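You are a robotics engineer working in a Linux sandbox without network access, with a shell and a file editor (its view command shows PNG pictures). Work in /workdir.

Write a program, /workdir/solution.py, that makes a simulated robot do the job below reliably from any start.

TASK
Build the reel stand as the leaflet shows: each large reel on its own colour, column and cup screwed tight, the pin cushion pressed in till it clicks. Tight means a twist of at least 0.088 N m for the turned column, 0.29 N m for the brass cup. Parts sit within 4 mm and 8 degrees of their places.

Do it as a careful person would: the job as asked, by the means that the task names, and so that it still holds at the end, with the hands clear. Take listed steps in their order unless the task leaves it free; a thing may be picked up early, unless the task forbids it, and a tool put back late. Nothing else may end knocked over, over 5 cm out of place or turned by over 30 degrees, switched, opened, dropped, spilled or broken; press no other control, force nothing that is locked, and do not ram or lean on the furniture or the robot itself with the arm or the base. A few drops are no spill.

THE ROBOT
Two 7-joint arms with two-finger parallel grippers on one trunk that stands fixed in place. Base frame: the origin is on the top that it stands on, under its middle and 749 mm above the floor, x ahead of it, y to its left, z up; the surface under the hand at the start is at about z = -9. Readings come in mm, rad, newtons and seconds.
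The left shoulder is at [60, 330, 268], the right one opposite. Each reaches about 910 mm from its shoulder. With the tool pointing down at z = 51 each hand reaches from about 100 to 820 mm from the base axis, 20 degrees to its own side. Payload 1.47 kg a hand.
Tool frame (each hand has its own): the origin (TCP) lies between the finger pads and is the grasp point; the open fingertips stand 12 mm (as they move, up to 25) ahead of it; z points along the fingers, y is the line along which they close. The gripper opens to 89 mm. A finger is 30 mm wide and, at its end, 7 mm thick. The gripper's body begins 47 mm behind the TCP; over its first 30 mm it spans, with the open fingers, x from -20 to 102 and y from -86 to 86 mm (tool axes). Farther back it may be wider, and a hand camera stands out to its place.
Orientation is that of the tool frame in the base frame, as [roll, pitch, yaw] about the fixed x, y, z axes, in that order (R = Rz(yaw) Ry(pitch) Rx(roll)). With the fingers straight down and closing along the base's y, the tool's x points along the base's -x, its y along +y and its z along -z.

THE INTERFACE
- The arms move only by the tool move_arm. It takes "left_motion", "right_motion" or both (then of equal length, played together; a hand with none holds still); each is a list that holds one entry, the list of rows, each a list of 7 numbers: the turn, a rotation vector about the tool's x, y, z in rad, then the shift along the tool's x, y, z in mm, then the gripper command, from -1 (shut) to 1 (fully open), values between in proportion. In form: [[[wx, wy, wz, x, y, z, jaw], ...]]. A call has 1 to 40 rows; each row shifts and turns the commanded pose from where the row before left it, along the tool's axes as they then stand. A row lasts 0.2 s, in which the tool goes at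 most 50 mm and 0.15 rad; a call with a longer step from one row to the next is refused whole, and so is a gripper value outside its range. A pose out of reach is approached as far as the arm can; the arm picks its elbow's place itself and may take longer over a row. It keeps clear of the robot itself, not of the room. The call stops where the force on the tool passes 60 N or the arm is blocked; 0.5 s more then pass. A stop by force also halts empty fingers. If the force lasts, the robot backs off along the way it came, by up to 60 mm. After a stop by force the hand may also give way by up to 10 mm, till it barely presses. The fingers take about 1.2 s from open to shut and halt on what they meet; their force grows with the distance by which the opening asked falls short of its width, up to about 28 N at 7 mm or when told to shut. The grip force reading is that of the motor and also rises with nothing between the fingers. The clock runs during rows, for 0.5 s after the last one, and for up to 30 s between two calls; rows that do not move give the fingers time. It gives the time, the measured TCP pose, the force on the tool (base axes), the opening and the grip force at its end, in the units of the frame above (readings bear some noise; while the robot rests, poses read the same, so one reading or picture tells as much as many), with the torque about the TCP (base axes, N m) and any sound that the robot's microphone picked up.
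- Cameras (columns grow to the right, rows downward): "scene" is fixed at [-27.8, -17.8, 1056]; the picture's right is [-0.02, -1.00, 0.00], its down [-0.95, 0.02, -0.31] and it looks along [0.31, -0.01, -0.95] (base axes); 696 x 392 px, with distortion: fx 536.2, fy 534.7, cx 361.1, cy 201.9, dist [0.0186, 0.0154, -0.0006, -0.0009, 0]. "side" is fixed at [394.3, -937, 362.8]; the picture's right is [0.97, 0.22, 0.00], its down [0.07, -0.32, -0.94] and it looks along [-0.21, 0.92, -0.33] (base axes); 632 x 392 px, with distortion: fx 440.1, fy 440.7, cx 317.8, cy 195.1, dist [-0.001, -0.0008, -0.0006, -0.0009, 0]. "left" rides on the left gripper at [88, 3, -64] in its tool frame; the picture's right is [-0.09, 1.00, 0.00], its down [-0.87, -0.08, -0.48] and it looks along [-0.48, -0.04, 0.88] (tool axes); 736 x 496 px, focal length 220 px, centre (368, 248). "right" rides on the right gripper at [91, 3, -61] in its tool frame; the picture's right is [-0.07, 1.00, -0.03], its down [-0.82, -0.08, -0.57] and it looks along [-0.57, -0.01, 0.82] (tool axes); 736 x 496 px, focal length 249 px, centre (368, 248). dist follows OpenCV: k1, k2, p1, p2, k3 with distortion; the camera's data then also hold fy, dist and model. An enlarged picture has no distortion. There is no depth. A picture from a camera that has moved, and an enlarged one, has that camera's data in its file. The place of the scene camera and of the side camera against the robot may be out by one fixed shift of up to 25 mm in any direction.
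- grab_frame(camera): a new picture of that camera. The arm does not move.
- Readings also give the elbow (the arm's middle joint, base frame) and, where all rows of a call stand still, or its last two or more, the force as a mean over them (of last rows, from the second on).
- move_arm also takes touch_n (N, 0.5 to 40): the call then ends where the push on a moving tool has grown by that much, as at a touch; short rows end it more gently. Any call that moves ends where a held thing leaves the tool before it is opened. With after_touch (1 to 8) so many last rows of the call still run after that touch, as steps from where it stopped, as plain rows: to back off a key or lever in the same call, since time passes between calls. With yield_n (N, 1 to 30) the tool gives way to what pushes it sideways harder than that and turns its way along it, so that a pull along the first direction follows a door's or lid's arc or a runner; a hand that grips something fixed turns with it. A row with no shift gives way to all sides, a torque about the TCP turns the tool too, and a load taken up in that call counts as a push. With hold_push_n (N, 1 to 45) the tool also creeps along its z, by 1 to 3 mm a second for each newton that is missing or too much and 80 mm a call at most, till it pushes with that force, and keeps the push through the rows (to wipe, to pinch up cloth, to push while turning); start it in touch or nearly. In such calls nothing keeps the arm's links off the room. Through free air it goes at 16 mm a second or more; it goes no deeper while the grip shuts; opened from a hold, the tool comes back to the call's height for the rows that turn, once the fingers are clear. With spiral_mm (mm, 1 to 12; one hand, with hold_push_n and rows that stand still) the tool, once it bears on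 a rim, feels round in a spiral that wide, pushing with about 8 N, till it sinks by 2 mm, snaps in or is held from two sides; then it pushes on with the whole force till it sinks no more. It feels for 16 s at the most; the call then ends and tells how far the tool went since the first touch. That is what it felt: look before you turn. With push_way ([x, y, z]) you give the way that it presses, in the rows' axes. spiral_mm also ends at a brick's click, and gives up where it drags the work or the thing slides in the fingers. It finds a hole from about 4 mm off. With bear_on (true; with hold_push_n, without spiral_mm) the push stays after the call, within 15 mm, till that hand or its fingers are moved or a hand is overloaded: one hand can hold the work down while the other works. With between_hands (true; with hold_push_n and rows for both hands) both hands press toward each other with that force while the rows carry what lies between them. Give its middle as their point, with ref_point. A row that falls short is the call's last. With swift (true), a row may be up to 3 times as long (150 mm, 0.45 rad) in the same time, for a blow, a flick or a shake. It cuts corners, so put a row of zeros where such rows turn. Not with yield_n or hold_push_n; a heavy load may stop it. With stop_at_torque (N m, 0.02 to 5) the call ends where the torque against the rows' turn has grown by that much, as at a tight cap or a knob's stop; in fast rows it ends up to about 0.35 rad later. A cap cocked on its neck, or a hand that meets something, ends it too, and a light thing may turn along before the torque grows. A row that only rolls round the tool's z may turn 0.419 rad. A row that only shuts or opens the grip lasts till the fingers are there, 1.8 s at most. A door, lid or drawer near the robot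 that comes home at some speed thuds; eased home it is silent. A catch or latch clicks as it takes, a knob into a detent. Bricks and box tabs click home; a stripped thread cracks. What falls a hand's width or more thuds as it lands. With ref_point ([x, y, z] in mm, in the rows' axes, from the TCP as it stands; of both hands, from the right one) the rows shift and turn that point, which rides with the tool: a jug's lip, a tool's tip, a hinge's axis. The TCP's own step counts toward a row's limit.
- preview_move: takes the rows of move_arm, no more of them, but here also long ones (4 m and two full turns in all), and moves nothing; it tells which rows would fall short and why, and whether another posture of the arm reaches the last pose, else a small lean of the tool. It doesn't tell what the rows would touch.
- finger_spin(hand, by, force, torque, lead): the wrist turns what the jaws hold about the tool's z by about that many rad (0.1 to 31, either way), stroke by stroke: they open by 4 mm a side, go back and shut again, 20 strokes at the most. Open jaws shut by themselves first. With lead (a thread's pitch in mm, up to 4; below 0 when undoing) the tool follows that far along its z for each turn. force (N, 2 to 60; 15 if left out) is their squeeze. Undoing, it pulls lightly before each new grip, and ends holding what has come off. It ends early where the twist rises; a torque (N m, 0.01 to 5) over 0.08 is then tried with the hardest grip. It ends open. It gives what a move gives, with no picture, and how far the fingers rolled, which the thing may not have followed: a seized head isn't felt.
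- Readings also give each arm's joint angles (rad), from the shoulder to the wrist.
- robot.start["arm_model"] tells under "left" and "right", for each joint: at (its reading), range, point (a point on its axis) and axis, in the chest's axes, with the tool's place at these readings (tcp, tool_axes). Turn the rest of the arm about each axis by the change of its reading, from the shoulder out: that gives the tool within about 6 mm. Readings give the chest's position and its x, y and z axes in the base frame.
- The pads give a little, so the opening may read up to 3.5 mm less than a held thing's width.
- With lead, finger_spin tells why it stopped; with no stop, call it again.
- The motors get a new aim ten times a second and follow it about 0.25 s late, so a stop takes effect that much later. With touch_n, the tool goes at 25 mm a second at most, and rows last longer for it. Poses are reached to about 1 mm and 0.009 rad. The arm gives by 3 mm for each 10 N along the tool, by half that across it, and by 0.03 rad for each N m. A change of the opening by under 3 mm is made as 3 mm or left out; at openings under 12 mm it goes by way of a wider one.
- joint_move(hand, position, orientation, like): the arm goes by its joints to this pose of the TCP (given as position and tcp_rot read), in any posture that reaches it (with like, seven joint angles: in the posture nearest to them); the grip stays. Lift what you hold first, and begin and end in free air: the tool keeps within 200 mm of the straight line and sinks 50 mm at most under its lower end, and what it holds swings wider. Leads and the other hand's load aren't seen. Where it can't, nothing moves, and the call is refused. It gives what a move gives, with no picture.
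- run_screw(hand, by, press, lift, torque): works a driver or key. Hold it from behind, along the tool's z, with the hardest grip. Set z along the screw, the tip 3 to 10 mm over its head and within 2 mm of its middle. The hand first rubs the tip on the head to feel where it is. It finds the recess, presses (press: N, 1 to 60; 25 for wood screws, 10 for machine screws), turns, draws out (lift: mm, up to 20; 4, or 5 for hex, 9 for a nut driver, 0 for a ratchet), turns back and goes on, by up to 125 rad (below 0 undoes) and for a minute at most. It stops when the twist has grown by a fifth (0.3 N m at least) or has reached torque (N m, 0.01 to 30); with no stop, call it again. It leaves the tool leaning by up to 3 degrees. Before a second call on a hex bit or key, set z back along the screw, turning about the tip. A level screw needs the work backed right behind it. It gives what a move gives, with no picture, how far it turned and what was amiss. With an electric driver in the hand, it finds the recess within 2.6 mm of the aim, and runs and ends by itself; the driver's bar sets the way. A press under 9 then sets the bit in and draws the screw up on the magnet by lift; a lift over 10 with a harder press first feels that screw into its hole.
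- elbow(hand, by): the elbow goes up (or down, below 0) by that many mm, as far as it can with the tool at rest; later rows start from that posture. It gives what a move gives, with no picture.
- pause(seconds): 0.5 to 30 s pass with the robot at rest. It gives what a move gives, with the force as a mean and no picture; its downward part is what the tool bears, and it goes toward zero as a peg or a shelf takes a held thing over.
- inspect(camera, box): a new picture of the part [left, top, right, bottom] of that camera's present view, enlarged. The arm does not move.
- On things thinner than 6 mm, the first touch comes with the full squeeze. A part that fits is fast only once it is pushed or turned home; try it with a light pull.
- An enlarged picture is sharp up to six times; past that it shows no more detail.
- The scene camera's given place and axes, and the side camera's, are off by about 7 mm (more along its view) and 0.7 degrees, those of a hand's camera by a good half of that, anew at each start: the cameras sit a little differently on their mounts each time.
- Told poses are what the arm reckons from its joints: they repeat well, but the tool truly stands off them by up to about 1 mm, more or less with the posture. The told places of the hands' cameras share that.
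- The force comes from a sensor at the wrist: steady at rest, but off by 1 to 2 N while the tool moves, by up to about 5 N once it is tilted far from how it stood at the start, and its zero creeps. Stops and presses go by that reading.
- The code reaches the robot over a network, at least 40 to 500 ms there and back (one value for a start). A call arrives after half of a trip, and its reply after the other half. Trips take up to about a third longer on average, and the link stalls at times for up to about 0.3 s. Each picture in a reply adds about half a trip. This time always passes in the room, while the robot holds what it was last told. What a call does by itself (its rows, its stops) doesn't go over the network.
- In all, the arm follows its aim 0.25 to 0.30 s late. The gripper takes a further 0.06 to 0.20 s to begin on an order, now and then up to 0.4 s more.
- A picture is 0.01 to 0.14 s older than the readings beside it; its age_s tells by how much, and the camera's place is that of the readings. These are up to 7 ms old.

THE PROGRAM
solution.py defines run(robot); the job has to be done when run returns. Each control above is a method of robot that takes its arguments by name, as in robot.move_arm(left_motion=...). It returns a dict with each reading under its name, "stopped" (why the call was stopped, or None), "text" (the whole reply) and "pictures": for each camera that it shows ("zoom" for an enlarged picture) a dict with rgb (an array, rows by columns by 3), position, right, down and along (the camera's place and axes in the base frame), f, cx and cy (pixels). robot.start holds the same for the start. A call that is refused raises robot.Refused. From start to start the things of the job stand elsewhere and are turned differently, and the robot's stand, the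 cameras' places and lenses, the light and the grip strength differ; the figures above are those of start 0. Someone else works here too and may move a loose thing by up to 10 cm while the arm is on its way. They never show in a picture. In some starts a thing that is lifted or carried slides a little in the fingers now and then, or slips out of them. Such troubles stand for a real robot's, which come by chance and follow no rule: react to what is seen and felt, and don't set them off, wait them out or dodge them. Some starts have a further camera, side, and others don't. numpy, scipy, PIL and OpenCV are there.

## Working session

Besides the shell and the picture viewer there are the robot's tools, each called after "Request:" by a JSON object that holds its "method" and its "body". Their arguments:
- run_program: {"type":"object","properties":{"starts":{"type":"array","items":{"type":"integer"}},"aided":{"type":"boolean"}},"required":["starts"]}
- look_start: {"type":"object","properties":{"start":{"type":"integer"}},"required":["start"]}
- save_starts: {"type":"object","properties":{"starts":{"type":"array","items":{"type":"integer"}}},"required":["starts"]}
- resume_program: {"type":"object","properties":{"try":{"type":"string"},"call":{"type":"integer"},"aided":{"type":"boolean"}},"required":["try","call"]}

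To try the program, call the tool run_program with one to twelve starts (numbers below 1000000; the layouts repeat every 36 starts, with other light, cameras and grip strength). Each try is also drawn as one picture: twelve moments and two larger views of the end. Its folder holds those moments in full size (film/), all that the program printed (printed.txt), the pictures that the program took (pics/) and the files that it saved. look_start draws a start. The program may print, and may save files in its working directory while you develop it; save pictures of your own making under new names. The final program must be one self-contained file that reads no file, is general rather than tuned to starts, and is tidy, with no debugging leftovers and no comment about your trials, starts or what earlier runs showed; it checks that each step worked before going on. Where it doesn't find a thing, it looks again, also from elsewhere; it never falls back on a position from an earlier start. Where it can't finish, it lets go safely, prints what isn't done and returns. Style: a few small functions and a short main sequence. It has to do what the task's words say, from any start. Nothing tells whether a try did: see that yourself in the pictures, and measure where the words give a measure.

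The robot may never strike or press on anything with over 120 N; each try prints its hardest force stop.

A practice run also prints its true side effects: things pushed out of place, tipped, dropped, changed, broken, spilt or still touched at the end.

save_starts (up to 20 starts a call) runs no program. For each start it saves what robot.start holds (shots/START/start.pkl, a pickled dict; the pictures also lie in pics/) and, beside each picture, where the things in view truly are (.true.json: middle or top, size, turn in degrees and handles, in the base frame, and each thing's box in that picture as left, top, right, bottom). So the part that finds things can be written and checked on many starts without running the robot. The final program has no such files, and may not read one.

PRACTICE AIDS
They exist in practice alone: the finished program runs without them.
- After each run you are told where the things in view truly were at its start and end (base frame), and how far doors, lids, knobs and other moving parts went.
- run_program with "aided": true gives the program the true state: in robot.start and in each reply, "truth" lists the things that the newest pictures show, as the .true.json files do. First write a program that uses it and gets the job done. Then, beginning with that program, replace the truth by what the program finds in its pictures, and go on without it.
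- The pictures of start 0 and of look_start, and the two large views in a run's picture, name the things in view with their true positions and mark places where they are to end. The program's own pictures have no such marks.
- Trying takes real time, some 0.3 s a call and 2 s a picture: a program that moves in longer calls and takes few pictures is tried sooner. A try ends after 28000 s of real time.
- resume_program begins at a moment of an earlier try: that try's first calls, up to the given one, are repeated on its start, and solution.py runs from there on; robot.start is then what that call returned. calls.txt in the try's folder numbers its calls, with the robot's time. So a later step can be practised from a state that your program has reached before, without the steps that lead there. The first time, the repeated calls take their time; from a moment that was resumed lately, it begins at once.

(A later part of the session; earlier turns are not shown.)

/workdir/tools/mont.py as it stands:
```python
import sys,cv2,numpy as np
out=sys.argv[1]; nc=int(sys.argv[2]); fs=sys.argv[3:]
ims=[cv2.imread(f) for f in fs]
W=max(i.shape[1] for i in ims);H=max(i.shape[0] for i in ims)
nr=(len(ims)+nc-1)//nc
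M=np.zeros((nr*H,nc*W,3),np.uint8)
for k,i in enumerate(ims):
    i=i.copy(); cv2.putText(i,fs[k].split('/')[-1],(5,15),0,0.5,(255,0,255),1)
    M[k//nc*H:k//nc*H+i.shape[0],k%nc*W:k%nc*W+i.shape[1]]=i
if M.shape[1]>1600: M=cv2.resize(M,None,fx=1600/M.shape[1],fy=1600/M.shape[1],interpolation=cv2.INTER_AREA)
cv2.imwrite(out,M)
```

```bash
cd /workdir && cat src/c_vision.py src/d_arm.py
```

```text
# ---------------------------------------------------------------- seeing

class View:
    """A hand camera's picture. `mount` is that camera's correction, shared by all its views."""

    def __init__(self, picture, mount):
        self.image = np.log(picture["rgb"].astype(np.float32) + 15)
        self.size = complex(*self.image.shape[1::-1])
        self.focal, self.centre = picture["f"], complex(picture["cx"] - 0.5, picture["cy"] - 0.5)
        self.told = shift(*picture["position"])
        self.told[:3, :3] = np.transpose([picture[axis] for axis in ("right", "down", "along")])
        self.mount = mount
        self.screens = []

    @property
    def pose(self):
        return self.told @ self.mount

    def project(self, points):
        """Pixels as complex numbers, column + 1j * row."""
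        x, y, z = np.moveaxis(apply(inv(self.pose), points), -1, 0)
        return self.centre + self.focal * (x + 1j * y) / np.maximum(z, 1)

    def border(self, pixels):
        rest = self.size - 1 - 1j - pixels
        return np.minimum(np.minimum(pixels.real, pixels.imag), np.minimum(rest.real, rest.imag))

    def colours(self, pixels, blur=0.7):
        return cv2.remap(cv2.GaussianBlur(self.image, (0, 0), blur), np.float32(pixels.real),
                         np.float32(pixels.imag), cv2.INTER_CUBIC, borderMode=cv2.BORDER_REPLICATE)

    def outline(self, shape, pose, count):
        eye = place(self.pose)
        points, tangents = outline(shape, pose, eye, count)
        seen = self.border(self.project(points)) > 3
        for screen, at in self.screens:
            seen &= ~hidden(screen, apply(inv(at), points), apply(inv(at), eye))
        if seen.sum() < 12:
            raise Failed("the thing is out of view")
        return points[seen], tangents[seen]


def edge_field(image):
    """Sharp edges as complex numbers of twice their normal's angle; soft shading is left out."""
    dx, dy = np.gradient(cv2.GaussianBlur(image, (0, 0), 0.5), axis=(0, 1))
    slopes = ((dx + 1j * dy) ** 2).sum(2)
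    steep = np.sqrt(abs(slopes))
    sharp = np.maximum(steep - 0.85 * cv2.GaussianBlur(steep, (0, 0), 2.5), 0)
    return slopes / (abs(slopes) + 1e-9) * sharp / (sharp + 0.04)


class Chart:
    """The directions of the edges in some views, laid out on level planes over a part of the table."""

    def __init__(self, views, low, high, step):
        self.views, self.step, self.planes = views, step, {}
        self.cells = np.moveaxis(np.mgrid[low[0]:high[0]:step, low[1]:high[1]:step], 0, -1)

    def plane(self, z):
        if z not in self.planes:
            points = np.insert(self.cells, 2, z, axis=2)
            total, weights = 0, 0.01
            for view in self.views:
                pixels, rays = view.project(points), place(view.pose) - points
                weight = np.clip(view.border(pixels) / 8, 0, 1) * unit(rays)[..., 2] ** 6
                image = view.colours(pixels, 0.4 * self.step * view.focal / max(rays[0, 0, 2], 50))
                total += weight * edge_field(image)
                weights += weight
            self.planes[z] = np.complex64(total / weights)
        return self.planes[z]

    def match(self, points, tangents):
        """For each cell, how well the edges agree with an outline that is shifted there."""
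        wanted = -np.exp(-2j * bearing(tangents.T))
        wanted -= 0.8 * wanted.mean()  # grain that runs all one way earns little
        score = np.zeros(self.cells.shape[:2], np.float32)
        for point, way in zip(np.rint(points / self.step).astype(int), wanted):
            score += np.roll((self.plane(point[2] * self.step) * complex(way)).real, -point[:2], (0, 1))
        return score / abs(wanted).sum()


def nearest_edges(view, points, tangents, reach):
    """Searches across an outline for edges: their pixels, the normals (in mm a pixel), their strengths."""
    pixels = view.project(points)
    along = view.project(points + 0.1 * tangents) - pixels
    along /= abs(along) + 1e-12
    per_mm = view.focal / apply(inv(view.pose), points)[:, 2].mean()
    steps = np.arange(-int(2 * reach * per_mm) - 4, int(2 * reach * per_mm) + 5) / 2
    lines = pixels[:, None] + 1j * along[:, None] * steps
    left, right = (view.colours(lines + side * along[:, None], 1.2) for side in (-1, 1))
    across = norm((left + right)[:, 4:] - (left + right)[:, :-4], axis=2) / 2
    strength = across / (across + 0.06 + norm(left - right, axis=2)[:, 2:-2])
    peaks = (across[:, 1:-1] >= across[:, 2:]) & (across[:, 1:-1] >= across[:, :-2])
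    strength, steps = strength[:, 1:-1] * peaks, steps[3:-3]
    strength *= 1 - 0.4 * (steps / steps[0]) ** 2
    return pixels + 1j * along * steps[strength.argmax(1)], 1j * along / per_mm, strength.max(1)


def fit(view, shape, guess, pivot, slack, reach=1.5):
    """Draws a shape onto the picture's edges. Gives its pose and the share of its outline that is there.

    `slack` tells how far the pose may differ from the guess along and about the pivot's axes.
    """
    def posed(change):
        return pivoted(guess, pivot, nudge(change * slack))

    def misses(change):
        offsets = view.project(apply(posed(change), points)) - pixels
        return np.r_[np.arctan(3 * (offsets * normals.conj()).real / width) * strength, change]

    best = np.zeros(6)
    for width in np.geomspace(reach, 0.5, 5):
        points, tangents = view.outline(shape, posed(best), 300)
        pixels, normals, strength = nearest_edges(view, points, tangents, width)
        points = apply(inv(posed(best)), points)
        best = least_squares(misses, best, method="lm", max_nfev=100).x
    return posed(best), np.mean(strength > 0.4)


def sweep(view, shape, guess, pivot, spans):
    """Of a grid of poses around the guess, the one whose outline agrees best with the picture."""
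    points, tangents = view.outline(shape, guess, 160)
    shrink = min(1.0, apply(inv(view.pose), points)[:, 2].mean() / view.focal / 0.7)
    field = edge_field(cv2.resize(view.image, None, fx=shrink, fy=shrink, interpolation=cv2.INTER_AREA))
    wanted = np.exp(2j * np.angle(view.project(points + 0.1 * tangents) - view.project(points)))
    wanted -= 0.5 * wanted.mean()
    points = apply(inv(pivot), points)
    steps = np.repeat([1.0, 1.5 / norm(points, axis=1).max()], 3)
    grids = [step * np.arange(-int(span / step), int(span / step) + 1) for span, step in zip(spans, steps)]
    shifts, results = np.array(list(product(*grids[:3]))), []
    for angles in product(*grids[3:]):
        pixels = (view.project(apply(pivot, apply(turn(*angles), points) + shifts[:, None])) + 0.5 + 0.5j) * shrink
        cells = np.ravel_multi_index((pixels.imag.astype(int), pixels.real.astype(int)), field.shape, "clip")
        scores = (field.take(cells) * wanted).real.mean(1)
        results.append((scores.max(), *shifts[scores.argmax()], *angles))
    return pivoted(guess, pivot, nudge(max(results)[1:]))


def search(chart, shape, rests, allowed=True, count=1):
    """The best few places on a chart for a shape in one of its resting poses, as (score, pose)."""
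    best = np.zeros(chart.cells.shape[:2], np.float32)
    which = np.zeros(best.shape, int)
    for index, rest in enumerate(rests):
        points, tangents = outline(shape, rest, (0.1, 0, 3000), 120)
        level = abs(tangents[:, 2]) < 0.9
        score = chart.match(points[level], tangents[level]) * allowed
        which[score > best] = index
        best = np.maximum(best, score)
    found = []
    for _ in range(count):
        cell = np.unravel_index(best.argmax(), best.shape)
        found.append((best[cell], shift(*chart.cells[cell]) @ rests[which[cell]]))
        best[norm(chart.cells - chart.cells[cell], axis=2) < 18] = 0
    return found


def facing(views, point):
    """The few views that show a point best."""
    showing = [view for view in views if view.border(view.project(point)) > 15]
    return sorted(showing, key=lambda view: norm(place(view.pose) - point))[:3]


def hue(views, points):
    """Red and blue against green at some points, with each picture's colour cast taken out."""
    colours = [np.median(view.colours(view.project(points[None]))[0], 0) - np.median(view.image, (0, 1))
               for view in facing(views, points.mean(0))]
    red, green, blue = np.mean(colours, 0)
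    return np.array([red - green, blue - green])


# ---------------------------------------------------------------- arms

TIP = 24.5  # how far the fingertips stand ahead of the tool point


class Link:
    """Passes calls on to the robot, and keeps its newest readings and all that it has told."""

    def __init__(self, robot):
        self.robot, self.readings, self.told = robot, dict(robot.start), []

    def __call__(self, control, **arguments):
        try:
            reply = getattr(self.robot, control)(**arguments)
        except self.robot.Refused as refusal:
            raise Failed(f"{control} was refused: {refusal}") from None
        self.readings.update(reply)
        self.told.append(reply["text"])
        return reply


class Arm:
    def __init__(self, link, name):
        self.link, self.name, self.side = link, name, 1 if name == "left" else -1
        self.model = {key: np.array(value, float) for key, value in link.readings["arm_model"][name].items()}
        self.chest = np.array(link.readings["chest position"])
        self.gap, self.mount = self.read("opening"), np.eye(4)
        self.camera = View(link("grab_frame", camera=name)["pictures"][name], self.mount)
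        self.lens = inv(self.pose) @ self.camera.told
        self.load = self.hold = None  # the part in the fingers, and its pose in the tool frame

    def read(self, name):
        return np.array(self.link.readings[f"{self.name}_{name}"], float)

    @property
    def pose(self):
        return nudge([*self.read("position"), *Rotation.from_euler("xyz", self.read("tcp_rot")).as_rotvec()])

    def outward(self, point):
        return bearing(point[:2] - self.model["point"][0, :2])

    def chain(self, joints):
        """The tool's pose, and a point and the axis of each joint, at these joint angles."""
        model, pose, points, axes = self.model, shift(*self.chest), [], []
        turns = Rotation.from_rotvec(model["axis"] * (joints - model["at"])[:, None]).as_matrix()
        for point, axis, rotation in zip(model["point"], model["axis"], turns):
            points.append(apply(pose, point))
            axes.append(pose[:3, :3] @ axis)
            pose[:3, :3] = pose[:3, :3] @ rotation
            pose[:3, 3] = points[-1] - pose[:3, :3] @ point
        pose[:3] = np.c_[pose[:3, :3] @ model["tool_axes"].T, apply(pose, model["tcp"])]
        return pose, np.array(points), np.array(axes)

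    def solve(self, goal):
        """Joint angles for a pose, with the elbow up and every joint off its limits; else None."""
        sense, outward = self.model["axis"][0, 2], self.outward(apply(goal, [0, 0, -200]))
        joints = np.array([sense * outward, 0, 0, 2.2, 0, 0.8, -sense * wrap(bearing(goal[:, 0]) - outward)])
        for _ in range(25):
            pose, points, axes = self.chain(joints)
            error = np.r_[place(goal) - place(pose), 300 * rotvec(goal @ inv(pose))]
            if norm(error) < 0.3:
                joints[6] = wrap(joints[6])
                low, high = self.model["range"].T
                return joints if min(*(joints - low), *(high - joints)) > 0.08 else None
            rates = np.c_[np.cross(axes, place(pose) - points), 300 * axes].T * [1, 1, 0, 1, 1, 1, 1]
            step = rates.T @ np.linalg.solve(rates @ rates.T + 25 * np.eye(6), error)
            joints = joints + step / max(1, 2 * abs(step).max())
        return None

    def limbs(self, joints):
        """Centres of balls, of some 55 mm radius, along the arm from the elbow to the gripper."""
        pose, points, axes = self.chain(joints)
        corners = [points[3] - 55 * axes[3], points[3] + 55 * axes[3], *points[3:], apply(pose, [0, 0, -60])]
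        return subdivide(corners, 60)

    def hull(self, gap):
        """Points on the hand, in the tool frame."""
        half = gap / 2
        finger = np.vstack([box((-15, 15), (half, half + 7), (11, TIP), 7),
                            box((-15, 15), (half, half + 13), (-20, 11), 9),
                            box((-17, 17), (half, half + 20), (-32, -20), 12),
                            box((-17, 17), (0, half + 35), (-47, -32), 16),
                            box((-25, 25), (0, half + 46), (-130, -47), 18)])
        camera = apply(self.lens, box((-16, 16), (-16, 16), (-32, 2), 12))
        return np.vstack([finger, finger * [1, -1, 1], camera, box((-56, -30), (-17, 17), (-125, -85), 18)])

    def play(self, rows, **options):
        """Runs rows of (turn, shift). Tells whether a touch or twist that was asked for ended them."""
        rows = [[*map(float, row), float(np.clip(self.gap / 44.5 - 1, -1, 1))] for row in rows]
        for first in range(0, len(rows), 40):
            stop = self.link("move_arm", **{f"{self.name}_motion": [rows[first:first + 40]]}, **options)["stopped"]
            if stop and (not options or "left the tool" in stop):
                raise Failed(stop)
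            if stop:
                return True
        return False

    def move(self, goal, step=35.0, **options):
        """Goes straight to a pose, by so many mm a row at most."""
        change = inv(self.pose) @ goal
        spin = rotvec(change)
        count = int(max(norm(place(change)) / step, norm(spin) / 0.13)) + 1
        return self.play([np.r_[spin, apply(turn(*(-spin * row / count)), place(change))] / count
                          for row in range(count)], **options)

    def reaches(self, goal):
        change = inv(self.pose) @ goal
        row = [*map(float, np.r_[rotvec(change), place(change)]), float(self.gap / 44.5 - 1)]
        return "fall short" not in self.link("preview_move", **{f"{self.name}_motion": [[row]]})["text"]

    def swing(self, goal, joints):
        angles = Rotation.from_matrix(goal[:3, :3]).as_euler("xyz")
        stop = self.link("joint_move", hand=self.name, position=place(goal).tolist(),
                         orientation=angles.tolist(), like=joints.tolist())["stopped"]
        if stop:
            raise Failed(stop)

    def grip(self, gap):
        self.gap = gap
        self.play(np.zeros((1, 6)))

    def press(self, force, rows=6, spin=0.0, **options):
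        """Pushes straight down, rolling by `spin` in each row."""
        return self.play([[0, 0, spin, 0, 0, 0]] * rows, hold_push_n=force,
                         push_way=(-self.pose[2, :3]).tolist(), **options)

    def look(self, shape, pose, margin):
        """An enlarged view of where a shape is expected."""
        self.camera.told = self.pose @ self.lens
        rims = np.vstack([circle(8, radius + margin) + [x, y, z + dz]
                          for x, y, z, radius in shape.discs for dz in (-margin / 2, margin / 2)])
        pixels, size = self.camera.project(apply(pose, rims)), self.camera.size
        across, down = np.clip(pixels.real, 0, size.real), np.clip(pixels.imag, 0, size.imag)
        corners = [int(edge) for edge in (across.min(), down.min(), across.max(), down.max())]
        view = View(self.link("inspect", camera=self.name, box=corners)["pictures"]["zoom"], self.mount)
        pads = [(x, side * (self.read("opening") / 2 + 6), 0) for x in (-10, -3, 3, 10) for side in (-1, 1)]
        view.screens.append((copies(turned((6.5, -45), (6.5, TIP)), pads), self.pose))
        return view
```

```bash
cd /workdir && cat tools/dv.py tools/truth.py /tmp/ld.py /tmp/t1.py; ls /tmp/*.py; ls runs | head -50; ls shots | head -50
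```

```text
import pickle,glob,sys,os,time
sys.path.insert(0,"/workdir/tools")
for f in sorted(glob.glob('/workdir/src/[a-y]_*.py')): exec(compile(open(f).read(),f,'exec'))
np.set_printoptions(precision=2,suppress=True,linewidth=170)
def T4(pr):
    T=np.eye(4); T[:3,3]=pr[0]; T[:3,:3]=pr[1]; return T
def draw(view,items,name,n=400):
    im=np.ascontiguousarray((np.exp(view.image)-15).clip(0,255).astype('u1')[:,:,::-1])
    for (shape,pose),c in zip(items,[(0,255,0),(255,0,255),(255,255,0)]*20):
        try: P,_=view.outline(shape,pose,n)
        except Failed: continue
        for p in view.project(P): cv2.circle(im,(int(p.real*16),int(p.imag*16)),16,c,-1,cv2.LINE_AA,4)
    cv2.imwrite(name,im); return name
def mont(fs,n=3,out='/tmp/m1.png'): os.system(f'python3 /workdir/tools/mont.py {out} {n} '+' '.join(fs))
import json,glob
def truth(i):
    th={}
    for f in glob.glob(f'/workdir/shots/{i}/pics/*.true.json'):
        for t in json.load(open(f))['things']:
            t.pop('box',0); th[(t['name'],tuple(t.get('centre',[])))]=t
    return list(th.values())
__name__='x'; import sys; sys.modules['x']=sys.modules['__main__']
exec(open('/tmp/t1.py').read())
def load(r):
    D=pickle.load(open(r+'/data.pkl','rb')); T=list(D['truth'].values())
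    t=[t for t in T if 'base' in t['name']][0]; s=t['size'][0]/180
    B=shift(*t['centre'][:2],t['foot_top_z'][0])@turn(z=np.radians(t['yaw']-90))
    M={h:np.eye(4) for h in('left','right')}
    SV=[View(p,M[p['hand']]) for p in D['survey']]
    for h in M:
        V=[View(p,np.eye(4)) for p in D['cal'] if p['hand']==h]; P=[]
        for v in V:
            c=inv(v.pose)@fit(v,BASE.moved(scale=s),B,np.array([9,9,9,.03,.03,.1]),8)[0]; c[:3,3]/=s; P.append(v.pose@c)
        x,B1,e=solve(V,P,B); M[h][:]=nudge(x[:6])
    return D,T,SV,B1,s
exec(open('/workdir/tools/dv.py').read())
from truth import truth
def solve(views,poses,base0):
    pts=circle(5,70)+[0,0,18]
    seen=[apply(inv(v.pose)@p,pts) for v,p in zip(views,poses)]
    def f(x):
        B=base0@nudge([*x[6:9],0,0,x[9]])
        out=[]
        for v,s in zip(views,seen):
            q=apply(inv(v.told@nudge(x[:6]))@B,pts*(1+x[10]))
            out.append((unit(q)-unit(s)).ravel()*200)
        return np.r_[np.concatenate(out)/.5,x[:3]/4,x[3:6]/.007]
    r=least_squares(f,np.zeros(11)); x=r.x
    return x,base0@nudge([*x[6:9],0,0,x[9]]),np.abs(r.fun[:-6]).max()*.5
if __name__=='__main__':
  for r in sorted(glob.glob('/workdir/runs/013*')):
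    D=pickle.load(open(r+'/data.pkl','rb'))
    t=[t for t in D['truth'].values() if 'base' in t['name']][0]; s=t['size'][0]/180
    B=shift(*t['centre'][:2],t['foot_top_z'][0])@turn(z=np.radians(t['yaw']-90))
    for h in('left','right'):
        V=[View(p,np.eye(4)) for p in D['cal'] if p['hand']==h]
        t0=time.time()
        F=[fit(v,BASE.moved(scale=s),B,np.array([9,9,9,.03,.03,.1]),8) for v in V]
        P=[]
        for v,(p,q) in zip(V,F):
            c=inv(v.pose)@p; c[:3,3]/=s; P.append(v.pose@c)
        x,B1,e=solve(V,P,B)
        print(r[-3:],h[0],'q',round(min(f[1] for f in F),2),'mount',x[:3],np.degrees(x[3:6]),'dB',place(B1)-place(B),'s',round(180*(1+x[10])/t['size'][0],4),'res %.2f'%e,'tip %.2f'%(D['touch'][h][0][2]-B1[2,3]-18*(1+x[10])))
/tmp/a.py
/tmp/ld.py
/tmp/m.py
/tmp/t1.py
/tmp/t2.py
/tmp/t3.py
/tmp/t4.py
/tmp/t5.py
/tmp/t6.py
/tmp/t7.py
/tmp/t8.py
/tmp/v1.py
003_start0
004_start3
005_start3
007_start3
007_start60
008_start3
009_start39
009_start75
010_start39
011_start39
012_start39
013_start108
013_start109
013_start110
013_start111
013_start112
013_start113
013_start114
013_start115
013_start116
013_start117
013_start118
013_start119
014_start111
0
1
10
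11
12
13
14
15
16
17
18
19
2
20
21
22
23
24
25
26
27
28
29
3
30
31
32
33
34
35
36
39
4
5
6
7
75
8
9
```

```bash
cd /workdir && cat /tmp/t6.py /tmp/t7.py /tmp/t8.py; echo ------; cat dev/lib0.py; cat dev/e9.py; cat tools/pr tools/mont.py
```

```text
__name__='x'; import sys; sys.modules['x']=sys.modules['__main__']
exec(open('/tmp/t1.py').read())
def peaks(ch,sc,n,r=15):
    sc=sc.copy(); out=[]
    for k in range(n):
        i=np.unravel_index(sc.argmax(),sc.shape); out.append((ch.cells[i],sc[i],i)); sc[norm(ch.cells-ch.cells[i],axis=2)<r]=-1
    return out
for r in sorted(glob.glob('/workdir/runs/013*'))[int(sys.argv[1])::4]:
    D=pickle.load(open(r+'/data.pkl','rb')); T=list(D['truth'].values())
    t=[t for t in T if 'base' in t['name']][0]; s=t['size'][0]/180
    B=shift(*t['centre'][:2],t['foot_top_z'][0])@turn(z=np.radians(t['yaw']-90))
    M={h:np.eye(4) for h in('left','right')}
    SV=[View(p,M[p['hand']]) for p in D['survey']]
    for h in M:
        V=[View(p,np.eye(4)) for p in D['cal'] if p['hand']==h]; P=[]
        for v in V:
            c=inv(v.pose)@fit(v,BASE.moved(scale=s),B,np.array([9,9,9,.03,.03,.1]),8)[0]; c[:3,3]/=s; P.append(v.pose@c)
        x,B1,e=solve(V,P,B); M[h][:]=nudge(x[:6])
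    ch=Chart(SV,(-60,-680),(680,680),1.25); Z=shift(z=B1[2,3])
    for n,sh,rests,key in(('large',LARGE,[Z],'large'),('small',SMALL,[Z],'small'),('tier',TIER,[Z@turn(z=a) for a in around(30,pi/2)],'tier'),('cup',CUP,[Z],'cup'),('cush',CUSHION,[Z],'cush'),
          ('col',COLUMN,[Z@turn(z=a)@shift(-55*s,0,15*s)@turn(y=pi/2) for a in around(90)],'column'),('block',BLOCK+copies(turned((3.4,15),(3.4,42),(2.5,44)),SLOTS),[Z@turn(z=a) for a in around(90,pi)],'brass pin')):
        if n not in('col','block'): continue
        t0=time.time(); sc,ix=search(ch,sh.moved(scale=s),rests); o=[]
        for c,v,i in peaks(ch,sc,dict(large=7,small=7).get(n,4),25 if n not in('col','block') else 60):
            nt=min(T,key=lambda t:norm(c-t['centre'][:2])); d=norm(c-nt['centre'][:2])
            P=shift(*c)@rests[ix[i]]; m=np.r_[c,20]
            vs=sorted([w for w in SV if w.border(w.project(m))>15],key=lambda w:norm(place(w.pose)-m))[:3]
            try: q=[fit(w,sh.moved(scale=s),P,np.array([3,3,3,.05,.01,.05]))[1] for w in vs]
            except Failed: q=[0]
            o.append('%.2f/%.2f:'%(v,np.mean(q or [0]))+(('OK' if key in nt['name'] else nt['name'][:7])+'%.0f'%d if d<(25 if 'base' not in nt['name'] and 'tier' not in nt['name'] else 90) else '(%d,%d)'%tuple(c)))
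        print('   ',n,' '.join(o),'t%.1f'%(time.time()-t0))
__name__='x'; import sys; sys.modules['x']=sys.modules['__main__']
exec(open('/tmp/t1.py').read())
fs=[]
def peaks(ch,sc,n,r=15):
    sc=sc.copy(); out=[]
    for k in range(n):
        i=np.unravel_index(sc.argmax(),sc.shape); out.append((ch.cells[i],sc[i],i)); sc[norm(ch.cells-ch.cells[i],axis=2)<r]=-1
    return out
for r in ['/workdir/runs/013_start'+a for a in sys.argv[1:]]:
    D=pickle.load(open(r+'/data.pkl','rb')); T=list(D['truth'].values())
    t=[t for t in T if 'base' in t['name']][0]; s=t['size'][0]/180
    B=shift(*t['centre'][:2],t['foot_top_z'][0])@turn(z=np.radians(t['yaw']-90))
    M={h:np.eye(4) for h in('left','right')}
    SV=[View(p,M[p['hand']]) for p in D['survey']]
    for h in M:
        V=[View(p,np.eye(4)) for p in D['cal'] if p['hand']==h]; P=[]
        for v in V:
            c=inv(v.pose)@fit(v,BASE.moved(scale=s),B,np.array([9,9,9,.03,.03,.1]),8)[0]; c[:3,3]/=s; P.append(v.pose@c)
        x,B1,e=solve(V,P,B); M[h][:]=nudge(x[:6])
    ch=Chart(SV,(-60,-680),(680,680),1.25); Z=shift(z=B1[2,3])
    for n,sh,rests,key in(('large',LARGE,[Z],'large'),('small',SMALL,[Z],'small'),('tier',TIER,[Z@turn(z=a) for a in around(30,pi/2)],'tier'),('cup',CUP,[Z],'cup'),('cush',CUSHION,[Z],'cush'),
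          ('col',COLUMN,[Z@turn(z=a)@shift(-55*s,0,15*s)@turn(y=pi/2) for a in around(90)],'column'),('block',BLOCK+copies(turned((3.4,15),(3.4,42),(2.5,44)),SLOTS),[Z@turn(z=a) for a in around(90,pi)],'brass pin')):
        if n !='col': continue
        t0=time.time(); sc,ix=search(ch,sh.moved(scale=s),rests); o=[]
        for c,v,i in peaks(ch,sc,dict(large=7,small=7).get(n,2),25 if n not in('col','block') else 60):
            nt=min(T,key=lambda t:norm(c-t['centre'][:2])); d=norm(c-nt['centre'][:2])
            P=shift(*c)@rests[ix[i]]; m=np.r_[c,20]
            vs=sorted([w for w in SV if w.border(w.project(m))>15],key=lambda w:norm(place(w.pose)-m))[:3]
            try: q=[fit(w,sh.moved(scale=s),P,np.array([3,3,3,.05,.01,.05]))[1] for w in vs]
            except Failed: q=[0]
            for w in vs[:2]:
                f=draw(w,[(sh.moved(scale=s),P),(sh.moved(scale=s),fit(w,sh.moved(scale=s),P,np.array([3,3,3,.05,.01,.05]))[0])],f'/tmp/q{len(fs)}.png',50); u=w.project(m); cv2.imwrite(f,cv2.resize(cv2.getRectSubPix(cv2.imread(f),(200,200),(u.real,u.imag)),None,fx=2,fy=2)); fs.append(f)
            o.append('%.2f/%.2f:'%(v,np.mean(q or [0]))+(('OK' if key in nt['name'] else nt['name'][:7])+'%.0f'%d if d<(25 if 'base' not in nt['name'] and 'tier' not in nt['name'] else 90) else '(%d,%d)'%tuple(c)))
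        print('   ',n,' '.join(o),'t%.1f'%(time.time()-t0))
mont(fs,4)exec(open('/tmp/ld.py').read())
fs=[]
for r in sorted(glob.glob('/workdir/runs/013*')):
    D,T,SV,B,s=load(r)
    ch=Chart(SV,(380,-620),(800,620),3.); best=[]
    for lean in(.45,.5,.55):
      for w in(200,205,210,215):
        a,b=200*np.sin(lean),200*np.cos(lean)
        sh=line((a,-w,b),(0,-w,2),(0,w,2),(a,w,b)); rests=[shift(z=B[2,3])@turn(z=y) for y in np.arange(-.2,.2,.02)]
        for R in rests:
            sc=ch.match(*outline(sh,R,(0,0,3000),40)); i=np.unravel_index(sc.argmax(),sc.shape); best.append((sc[i],lean,w,ch.cells[i],R))
    v,lean,w,c,R=max(best,key=lambda a:a[0]); print(r[-3:],round(float(v),2),lean,w,c,round(bearing(R[:,0]),2),'base',place(B),'in leaflet frame',apply(inv(shift(*c)@R),place(B)),round(s,2))
    if r[-3:] in('109','114'):
        P=shift(*c)@R@turn(y=lean); Z,Y=np.mgrid[320:-20:-.5,240:-240:-.5]
        for k in(2,6):
            im=np.exp(SV[k].colours(SV[k].project(apply(P,np.dstack([0*Y,Y,Z])))))-15; fs.append(f'/tmp/f{len(fs)}.png'); cv2.imwrite(fs[-1],im[:,:,::-1].clip(0,255))
mont(fs,2)
------
import numpy as np, cv2, time, pickle, os, sys
from scipy.spatial.transform import Rotation as Rot
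np.set_printoptions(precision=2, suppress=True, linewidth=200)
SH={'left':np.array([60.,330]),'right':np.array([60.,-330])}
def wrap(a): return (a+np.pi)%(2*np.pi)-np.pi
def down(h,tilt=0): return Rot.from_euler('z',h).as_matrix()@np.diag([-1.,1,-1])@Rot.from_euler('y',tilt).as_matrix()
class B:
    def __init__(s,robot):
        s.r=robot; s.st=dict(robot.start); s.jaw={h:s.st[h+'_opening']/44.5-1 if s.st[h+'_finger_force']<3 else -1 for h in SH}
    def call(s,name,**k):
        r=getattr(s.r,name)(**k); s.st.update(r)
        if r['stopped'] and name!='move_arm': print('JSTOP',name,r['stopped'])
        return r
    def pose(s,h): return np.array(s.st[h+'_position']),Rot.from_euler('xyz',s.st[h+'_tcp_rot']).as_matrix()
    def rows(s,h,poses,step=45,turn=.14):
        p,R=s.pose(h); out=[]
        for q,Q in poses:
            q=np.array(q,float); w=Rot.from_matrix(R.T@Q).as_rotvec()
            n=int(max(np.linalg.norm(q-p)/step,np.linalg.norm(w)/turn))+1
            d=(q-p)/n; dR=Rot.from_rotvec(w/n).as_matrix()
            for i in range(n):
                out.append([*map(float,w/n),*map(float,R.T@d),float(np.clip(s.jaw[h],-1,1))]); R=R@dR
            p=q
        return out
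    def go(s,h,p=None,R=None,gap=None,step=45,turn=.14,still=0,**k):
        p0,R0=s.pose(h)
        if gap is not None: s.jaw[h]=gap/44.5-1
        rows=s.rows(h,[(p0 if p is None else p,R0 if R is None else R)],step,turn)
        rows+=[[0,0,0,0,0,0,rows[-1][6]]]*still
        for i in range(0,len(rows),40):
            r=s.call('move_arm',**{h+'_motion':[rows[i:i+40]]},**k)
            if r['stopped']: print('STOP',r['stopped']); break
        return r
    def grip(s,h,gap):
        s.jaw[h]=float(np.clip(gap/44.5-1,-1,1))
        return s.call('move_arm',**{h+'_motion':[[[0,0,0,0,0,0,s.jaw[h]]]]})
    def show(s,h,tag=''):
        t=s.st
        extra=[l for l in t['text'].split('\n') if not l.startswith(('left_','right_','chest','time','hardest','stops so'))]
        print(tag,'t',t['time'],'p',t[h+'_position'],'r',t[h+'_tcp_rot'],'F',t[h+'_force'],'T',t[h+'_ft_torque'],'o',t[h+'_opening'],t[h+'_finger_force'],'q',t[h+'_joint angles'],extra)
    def frame(s,cam):
        r=s.call('grab_frame',camera=cam); return r['pictures'][cam]
    def zoom(s,cam,P,rad,name=None,pic=None):
        c=pic or s.cam(cam)
        d=np.array(P)-c['position']; z=d@c['along']
        u=c['cx']+c['f']*(d@c['right'])/z; v=c['cy']+c['f']*(d@c['down'])/z; r=max(c['f']*rad/z,8)
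        H,W=c['shape'][:2]
        box=[int(max(0,u-r)),int(max(0,v-r)),int(min(W,u+r)),int(min(H,v+r))]
        try: z=s.call('inspect',camera=cam,box=box)['pictures']['zoom']
        except s.r.Refused as e: print('refused',e,box); return None
        if name: cv2.imwrite(name+'.png',z['rgb'][:,:,::-1]); pickle.dump(z,open(name+'.pkl','wb'))
        return z
    def cam(s,cam):
        if not hasattr(s,'mount'): s.mount={}
        if cam not in s.mount:
            c=dict(s.frame(cam)); c['shape']=c.pop('rgb').shape
            if cam in SH:
                p,R=s.pose(cam); c['position']=R.T@(c['position']-p)
                for k in('right','down','along'): c[k]=R.T@c[k]
            s.mount[cam]=c
        c=dict(s.mount[cam])
        if cam in SH:
            p,R=s.pose(cam); c['position']=R@c['position']+p
            for k in('right','down','along'): c[k]=R@c[k]
        return c
from scipy.optimize import least_squares
def fk(m,q):
    R=np.eye(3);t=np.zeros(3);pts=[]
    turns=Rot.from_rotvec(np.array(m['axis'])*(np.array(q)-m['at'])[:,None]).as_matrix()
    for P,Q in zip(np.array(m['point']),turns):
        pts.append(R@P+t); t=t+R@(P-Q@P); R=R@Q
    return R@m['tcp']+t+[0,0,268],R@np.array(m['tool_axes']).T,np.array(pts)+[0,0,268]
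def ik(m,h,p,R,seed=None):
    az=np.arctan2(p[1]-SH[h][1],p[0]-SH[h][0]); sg=m['axis'][0][2]
    hd=np.arctan2(R[1,0],R[0,0])
    q0=np.array([sg*az,0,0,2.2,0,1.,-sg*wrap(hd-az)]) if seed is None else np.array(seed)
    lo,hi=np.array(m['range']).T
    q0=np.clip(q0,lo+.05,hi-.05)
    def f(q):
        a,A,_=fk(m,q)
        return np.r_[a-p,300*Rot.from_matrix(A.T@R).as_rotvec(),(q-q0)*[0,0,1,0,0,0,0]]
    s=least_squares(f,q0,bounds=(lo+.03,hi-.03),max_nfev=60)
    return s.x,np.abs(s.fun[:6]).max()
def jm(b,h,p,R,seed=None):
    q,e=ik(b.model[h],h,np.array(p,float),R,seed)
    b.call('joint_move',hand=h,position=list(map(float,p)),orientation=list(Rot.from_matrix(R).as_euler('xyz')),like=list(q))
    return q
PARK={h:np.array([380,SH[h][1],350]) for h in SH}
def tr(b,*names):
    b.frame('scene')
    for t in b.st.get('truth',[]):
        if any(n in t['name'] for n in names): print('   TRUE',t['name'],t['centre'],t['yaw'],t['tilt'],t['foot_top_z'],{k:v for k,v in t.items() if k not in('name','centre','yaw','tilt','foot_top_z')})
def still(b,h,n=2,turn=0,**k):
    return b.call('move_arm',**{h+'_motion':[[[0,0,turn,0,0,0,float(np.clip(b.jaw[h],-1,1))]]*n]},**k)
def pick(b,h,p,g,hd,name,top=200):
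    p=np.array(p,float)
    jm(b,h,[*p[:2],top],down(hd)); b.grip(h,g); b.go(h,p+[0,0,10],down(hd),step=25); b.go(h,p,down(hd)); b.grip(h,0); b.show(h,name+' grip')
    b.go(h,[*p[:2],top],step=25); b.show(h,name+' up')
def run(robot):
    b=B(robot); b.model=robot.start['arm_model']; out={'survey':[],'cal':[],'truth':{},'touch':{}}
    t0=time.time()
    for h in SH:
        p,R=b.pose(h); b.go(h,[min(p[0],420),p[1],380])
    park={h:np.array([350,np.sign(SH[h][1])*360,400]) for h in SH}
    for h in sorted(SH,key=lambda h:-abs(b.pose(h)[0][1])): jm(b,h,park[h],down(np.pi))
    def keep(z,h,lst):
        z['hand']=h; z['pose']=b.pose(h); out[lst].append(z)
        for t in b.st.get('truth',[]): out['truth'].setdefault((t['name'],tuple(t['centre'])),t)
    for h in SH:
        sg=np.sign(SH[h][1])
        for x,y,tl in ((350,360,0),(400,360,.35),(400,110,.35),(310,110,0)):
            b.go(h,[x,sg*y,400],down(np.pi,tl))
            keep(b.call('inspect',camera=h,box=[194,50,542,284])['pictures']['zoom'],h,'survey')
        b.go(h,park[h])
    base=[np.array(t['centre']) for t in out['truth'].values() if t['name']=='reel stand base'][0]
    for h in SH:
        az=np.arctan2(*(base[:2]-SH[h])[::-1])
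        for d,z,tl in ((0,280,0),(0,170,.4),(0,170,-.3),(-2.1,140,0),(0,140,0),(2.1,140,0)):
            R=down(az+np.pi+d,tl)
            if z==280: jm(b,h,[*base[:2],0]-R[:,2]*z,R)
            else: b.go(h,[*base[:2],0]-R[:,2]*z,R)
            keep(b.zoom(h,[*base[:2],15],100),h,'cal')
        R=down(az+np.pi); p=base+R[:,1]*30
        b.go(h,[*p[:2],140],R,gap=0); b.go(h,p+[0,0,25],R,step=25); still(b,h,12,hold_push_n=4); b.show(h,'touch'); out['touch'][h]=b.pose(h)
        still(b,h,8,hold_push_n=10); b.show(h,'touch')
        b.go(h,[*p[:2],200]); b.grip(h,89)
        if h=='right':
            L=[t for t in out['truth'].values() if 'leaf' in t['name']]
            if L:
                c=np.array(L[0]['centre']); print(L[0])
                try:
                    jm(b,h,[300,c[1]-30,300],down(.9,.1)); b.zoom(h,c,190,'leaf')
                except robot.Refused as e: print(e)
        jm(b,h,park[h],down(np.pi))
    pickle.dump(out,open('data.pkl','wb'))
    print('real',time.time()-t0,b.st['time'])
#!/bin/bash
cd /workdir; n=$(ls -d runs/* | tail -1 | cut -c6-8)
for d in runs/${1:-$n}*; do echo == $d; cat $d/printed.txt | sed 's/ q \[[^]]*\]//; s/ r \[[^]]*\]//; s/"[a-z]* joints allow a turn about the tool.s z of: \([^"]*\)"/\1/; s/; the commanded pose now lies on the row.s line, as far along as the tool got//; s/the force on the tool changed by as much as was asked/touch/' | grep -v ^STOP | cut -c1-${2:-420}; done
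import sys,cv2,numpy as np
out=sys.argv[1]; nc=int(sys.argv[2]); fs=sys.argv[3:]
ims=[cv2.imread(f) for f in fs]
W=max(i.shape[1] for i in ims);H=max(i.shape[0] for i in ims)
nr=(len(ims)+nc-1)//nc
M=np.zeros((nr*H,nc*W,3),np.uint8)
for k,i in enumerate(ims):
    i=i.copy(); cv2.putText(i,fs[k].split('/')[-1],(5,15),0,0.5,(255,0,255),1)
    M[k//nc*H:k//nc*H+i.shape[0],k%nc*W:k%nc*W+i.shape[1]]=i
if M.shape[1]>1600: M=cv2.resize(M,None,fx=1600/M.shape[1],fy=1600/M.shape[1],interpolation=cv2.INTER_AREA)
cv2.imwrite(out,M)
```

View /workdir/start0/pics/000_scene.png

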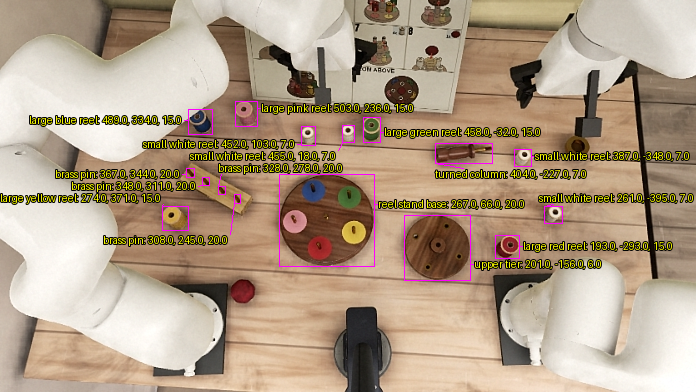

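View /workdir/start0/pics/000_side.png

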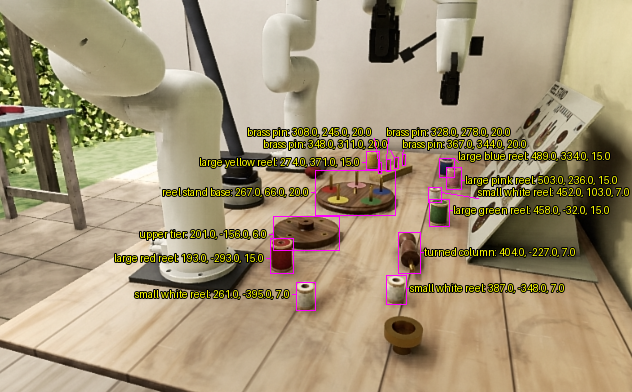

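```bash
cd /workdir && cat dev/e6.py dev/e7.py dev/e8.py; ls runs/013_start110; ls runs/004_start3 runs/003_start0
```

```text
def base(b):
    b.frame('scene')
    t=[t for t in b.st['truth'] if 'base' in t['name']][0]; return np.array(t['centre'][:2]),np.radians(t['yaw'])
def run(robot):
    b=B(robot); b.model=pickle.load(open('/workdir/shots/39/start.pkl','rb'))['arm_model']; print('arm_model' in robot.start)
    h='left'
    c,yaw=base(b); az=np.arctan2(-336,249); R=down(az+np.pi+1)
    b.go(h,[*c,86],R); b.grip(h,0); b.show(h,'grip')
    still(b,h,10,hold_push_n=15); b.show(h,'push')
    for i in range(8):
        b.call('move_arm',left_motion=[[[0,0,.02,0,0,0,-1]]*3+[[0,0,0,0,0,0,-1]]*3],hold_push_n=15); b.show(h,'turn')
        if b.st['left_ft_torque'][2]>.36: break
    tr(b,'column','base')
    b.grip(h,50); b.go(h,[*c,200]); tr(b,'column','base'); jm(b,h,PARK[h],down(np.pi)); jm(b,'right',PARK['right'],down(np.pi))
    for k,(n,h,p) in enumerate((('red','right',[467,-102]),('yellow','right',[150,39]),('green','right',[402,-413]),('blue','left',[234,221]),('pink','left',[466,58]))):
        if k==3: jm(b,'right',PARK['right'],down(np.pi))
        c,yaw=base(b); a=yaw-np.pi/2+k*2*np.pi/5; t=c+62*np.array([np.cos(a),np.sin(a)])
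        pick(b,h,[*p,30],50,np.pi*(1.5 if h=='right' else .65),n)
        R=down(a+np.pi); jm(b,h,[*t,200],R); b.show(h,'over'); b.go(h,[*t,95],R,step=25); b.go(h,[*t,90],R)
        b.go(h,[*t,44],R,step=2,touch_n=3); b.show(h,'touch')
        if b.pose(h)[0][2]>55: still(b,h,3,hold_push_n=8,spiral_mm=4); b.show(h,'spiral')
        b.grip(h,44); b.go(h,[*t,200],step=25); tr(b,n+' reel','base')
    jm(b,h,PARK[h],down(np.pi)); h='right'
    c,yaw=base(b)
    pick(b,h,[229,-303,34],50,np.pi,'tier'); z0=b.st['right_position'][2]
    R=down(np.pi); jm(b,h,[*c,200],R); tr(b,'tier'); b.zoom(h,b.pose(h)[0]-[0,0,25],70,'tierown'); b.go(h,[*c,170],R); b.go(h,[*c,120],R,step=2,touch_n=3); b.show(h,'touch')
    if b.pose(h)[0][2]>140: still(b,h,3,hold_push_n=8,spiral_mm=4); b.show(h,'spiral')
    tr(b,'tier','base','column'); b.grip(h,44); b.go(h,[*c,230],step=25); tr(b,'tier','base')
    jm(b,h,[330,-250,200],down(-np.pi/2,.9)); h='left'
    c,yaw=base(b); b.zoom('right',[*c,110],50,'t')
    pick(b,h,[462,180,30],60,np.pi*.6,'cup')
    R=down(az+np.pi+2.7); jm(b,h,[*c,200],R); b.zoom(h,b.pose(h)[0]-[0,0,25],50,'cupown'); b.go(h,[*c,165],R); b.go(h,[*c,140],R,step=1.5,touch_n=3); b.show(h,'touch'); b.zoom('right',[*c,110],50,'u')
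    still(b,h,3,hold_push_n=8,spiral_mm=3); b.show(h,'spiral'); b.zoom('right',[*c,110],50,'v')
    for i in range(2):
        still(b,h,12,turn=.22,hold_push_n=5,stop_at_torque=.15); b.show(h,'turn')
    b.call('finger_spin',hand=h,by=25,force=20,torque=.08,lead=1.25); b.show(h,'spin'); b.zoom('right',[*c,110],50,'w'); tr(b,'column','base','tier','cup')
def tier(b):
    b.frame('scene')
    t=[t for t in b.st['truth'] if 'tier' in t['name']][0]; return np.array(t['centre'][:2]),np.radians(t['yaw'])
def run(robot):
    b=B(robot); b.model=robot.start['arm_model']
    h='left'
    c,yaw=tier(b); az=np.arctan2(-336,249); R=down(az+np.pi+1)
    b.go(h,[*c,145],R); b.grip(h,0); b.show(h,'grip')
    still(b,h,10,hold_push_n=15); b.show(h,'push')
    for i in range(12):
        b.call('move_arm',left_motion=[[[0,0,.02,0,0,0,-1]]*3+[[0,0,0,0,0,0,-1]]*3],hold_push_n=15); b.show(h,'turn')
        if b.st['left_ft_torque'][2]>.38: break
    tr(b,'column','base','tier')
    b.grip(h,60); b.go(h,[*c,230]); tr(b,'column','base','tier')
    for k,p in enumerate(([279.4,259],[291.4,293],[304,327],[316,361])):
        c,yaw=tier(b); a=yaw+k*np.pi/2; t=c+43.2*np.array([np.cos(a),np.sin(a)])
        pick(b,h,[*p,45],22,np.pi*.9,'pin',230)
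        R=down(a+np.pi); jm(b,h,[*t,230],R); b.zoom(h,b.pose(h)[0]-[0,0,30],30,f'own{k}'); b.go(h,[*t,160],R,step=25); b.go(h,[*t,148],R); b.zoom('right',[*t,100],25,f'a{k}'); b.zoom(h,[*t,95],20,f'b{k}')
        for z in (142,139,136,133,130):
            b.go(h,[*t,z],R,step=1.5,still=2); b.show(h,'step')
            if b.st['left_force'][2]>4: break
        if b.pose(h)[0][2]>138: still(b,h,3,hold_push_n=8,spiral_mm=3); b.show(h,'spiral')
        still(b,h,6,hold_push_n=12); b.show(h,'push')
        b.grip(h,18); b.go(h,[*t,230],step=25); tr(b,'brass pin','base'); b.zoom('right',[*c,110],70,f'c{k}')
    jm(b,h,PARK[h],down(np.pi)); h='right'
    for k,p in enumerate(([333,-155],[265,148],[451,-44],[414,-308])):
        c,yaw=tier(b); a=yaw+k*np.pi/2; t=c+43.2*np.array([np.cos(a),np.sin(a)])
        pick(b,h,[*p,25],40,np.pi*1.45,'small',230)
        R=down(a+np.pi); jm(b,h,[*t,230],R); b.zoom(h,b.pose(h)[0]-[0,0,20],30,f'sown{k}'); b.go(h,[*t,175],R,step=25); b.go(h,[*t,170],R)
        b.go(h,[*t,125],R,step=3,touch_n=6); b.show(h,'touch')
        b.grip(h,35); b.go(h,[*t,230],step=25); tr(b,'small','base')
    jm(b,'left',[330,250,200],down(np.pi/2,.9))
    c,yaw=tier(b)
    pick(b,h,[472,-378,27],60,np.pi*1.3,'cush',230)
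    R=down(yaw+np.pi*1.25); jm(b,h,[*c,230],R); b.zoom(h,b.pose(h)[0]-[0,0,20],40,'kown'); b.go(h,[*c,185],R); b.zoom('left',[*c,140],50,'k0')
    for z in range(177,155,-2):
        b.go(h,[*c,z],R,step=1.5,still=2); b.show(h,'step')
        if b.st['right_force'][2]>30: break
    b.zoom('left',[*c,140],50,'k1')
    b.grip(h,56); b.go(h,[*c,220]); b.grip(h,10); b.go(h,[*c,198]); b.zoom('left',[*c,140],50,'k2')
    b.go(h,[*c,175],step=2,touch_n=4); b.show(h,'touch')
    for f in (10,20,30,40):
        still(b,h,8,hold_push_n=f); b.show(h,'push')
    b.go(h,[*c,230]); b.zoom('left',[*c,140],50,'k3'); tr(b,'cup','cush','tier')
    for h in SH: jm(b,h,PARK[h],down(np.pi))
def run(robot):
    b=B(robot); b.model=robot.start['arm_model']
    h='left'; c=np.array([307.3,-3.4]); az=np.arctan2(-336,249); R=down(az+np.pi+.3)
    # right hand presses the base
    a=np.radians(-98-90+72+36); u=np.array([np.cos(a),np.sin(a),0]); tip=np.array([*c,9])+72*u
    RH=Rot.from_rotvec(np.cross([0,0,1],u)*.7).as_matrix()@down(a+np.pi/2)
    b.grip('right',0); jm(b,'right',tip-RH[:,2]*25+[0,0,60],RH); b.go('right',tip-RH[:,2]*25+[0,0,10],RH); still(b,'right',12,hold_push_n=20,bear_on=True,push_way=list(RH.T@[0,0,-1])); b.show('right','hold'); b.frame('side')
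    b.go(h,[*c,88],R); b.grip(h,0); b.show(h,'grip')
    def turn(d,n):
        for i in range(n):
            b.call('move_arm',left_motion=[[[0,0,d/2,0,0,d*.1,-1]]*2+[[0,0,0,0,0,0,-1]]*2])
            T=b.st['left_ft_torque'][2]
            print(round(np.degrees(b.st['left_tcp_rot'][2]),1),T,b.st['left_opening'],b.st['left_force'],b.st.get('heard','') if 'heard' in b.st['text'] else '')
            if T>lim: break
        tr(b,'column','base')
    lim=.25
    turn(.04,10); turn(-.04,6); turn(-.15,8); turn(.1,20)
    lim=.8; turn(.04,12); turn(-.04,8)
calls.txt
data.pkl
film
film.png
pics
printed.txt
solution.py
runs/003_start0:
base.png
calls.txt
col.png
col2.png
cup.png
film
film.png
leaf.png
leaf2.png
pics
printed.txt
solution.py

runs/004_start3:
calls.txt
film
film.png
l1.pkl
l1.png
l2.pkl
l2.png
l3.pkl
l3.png
l4.pkl
l4.png
pics
printed.txt
solution.py
```

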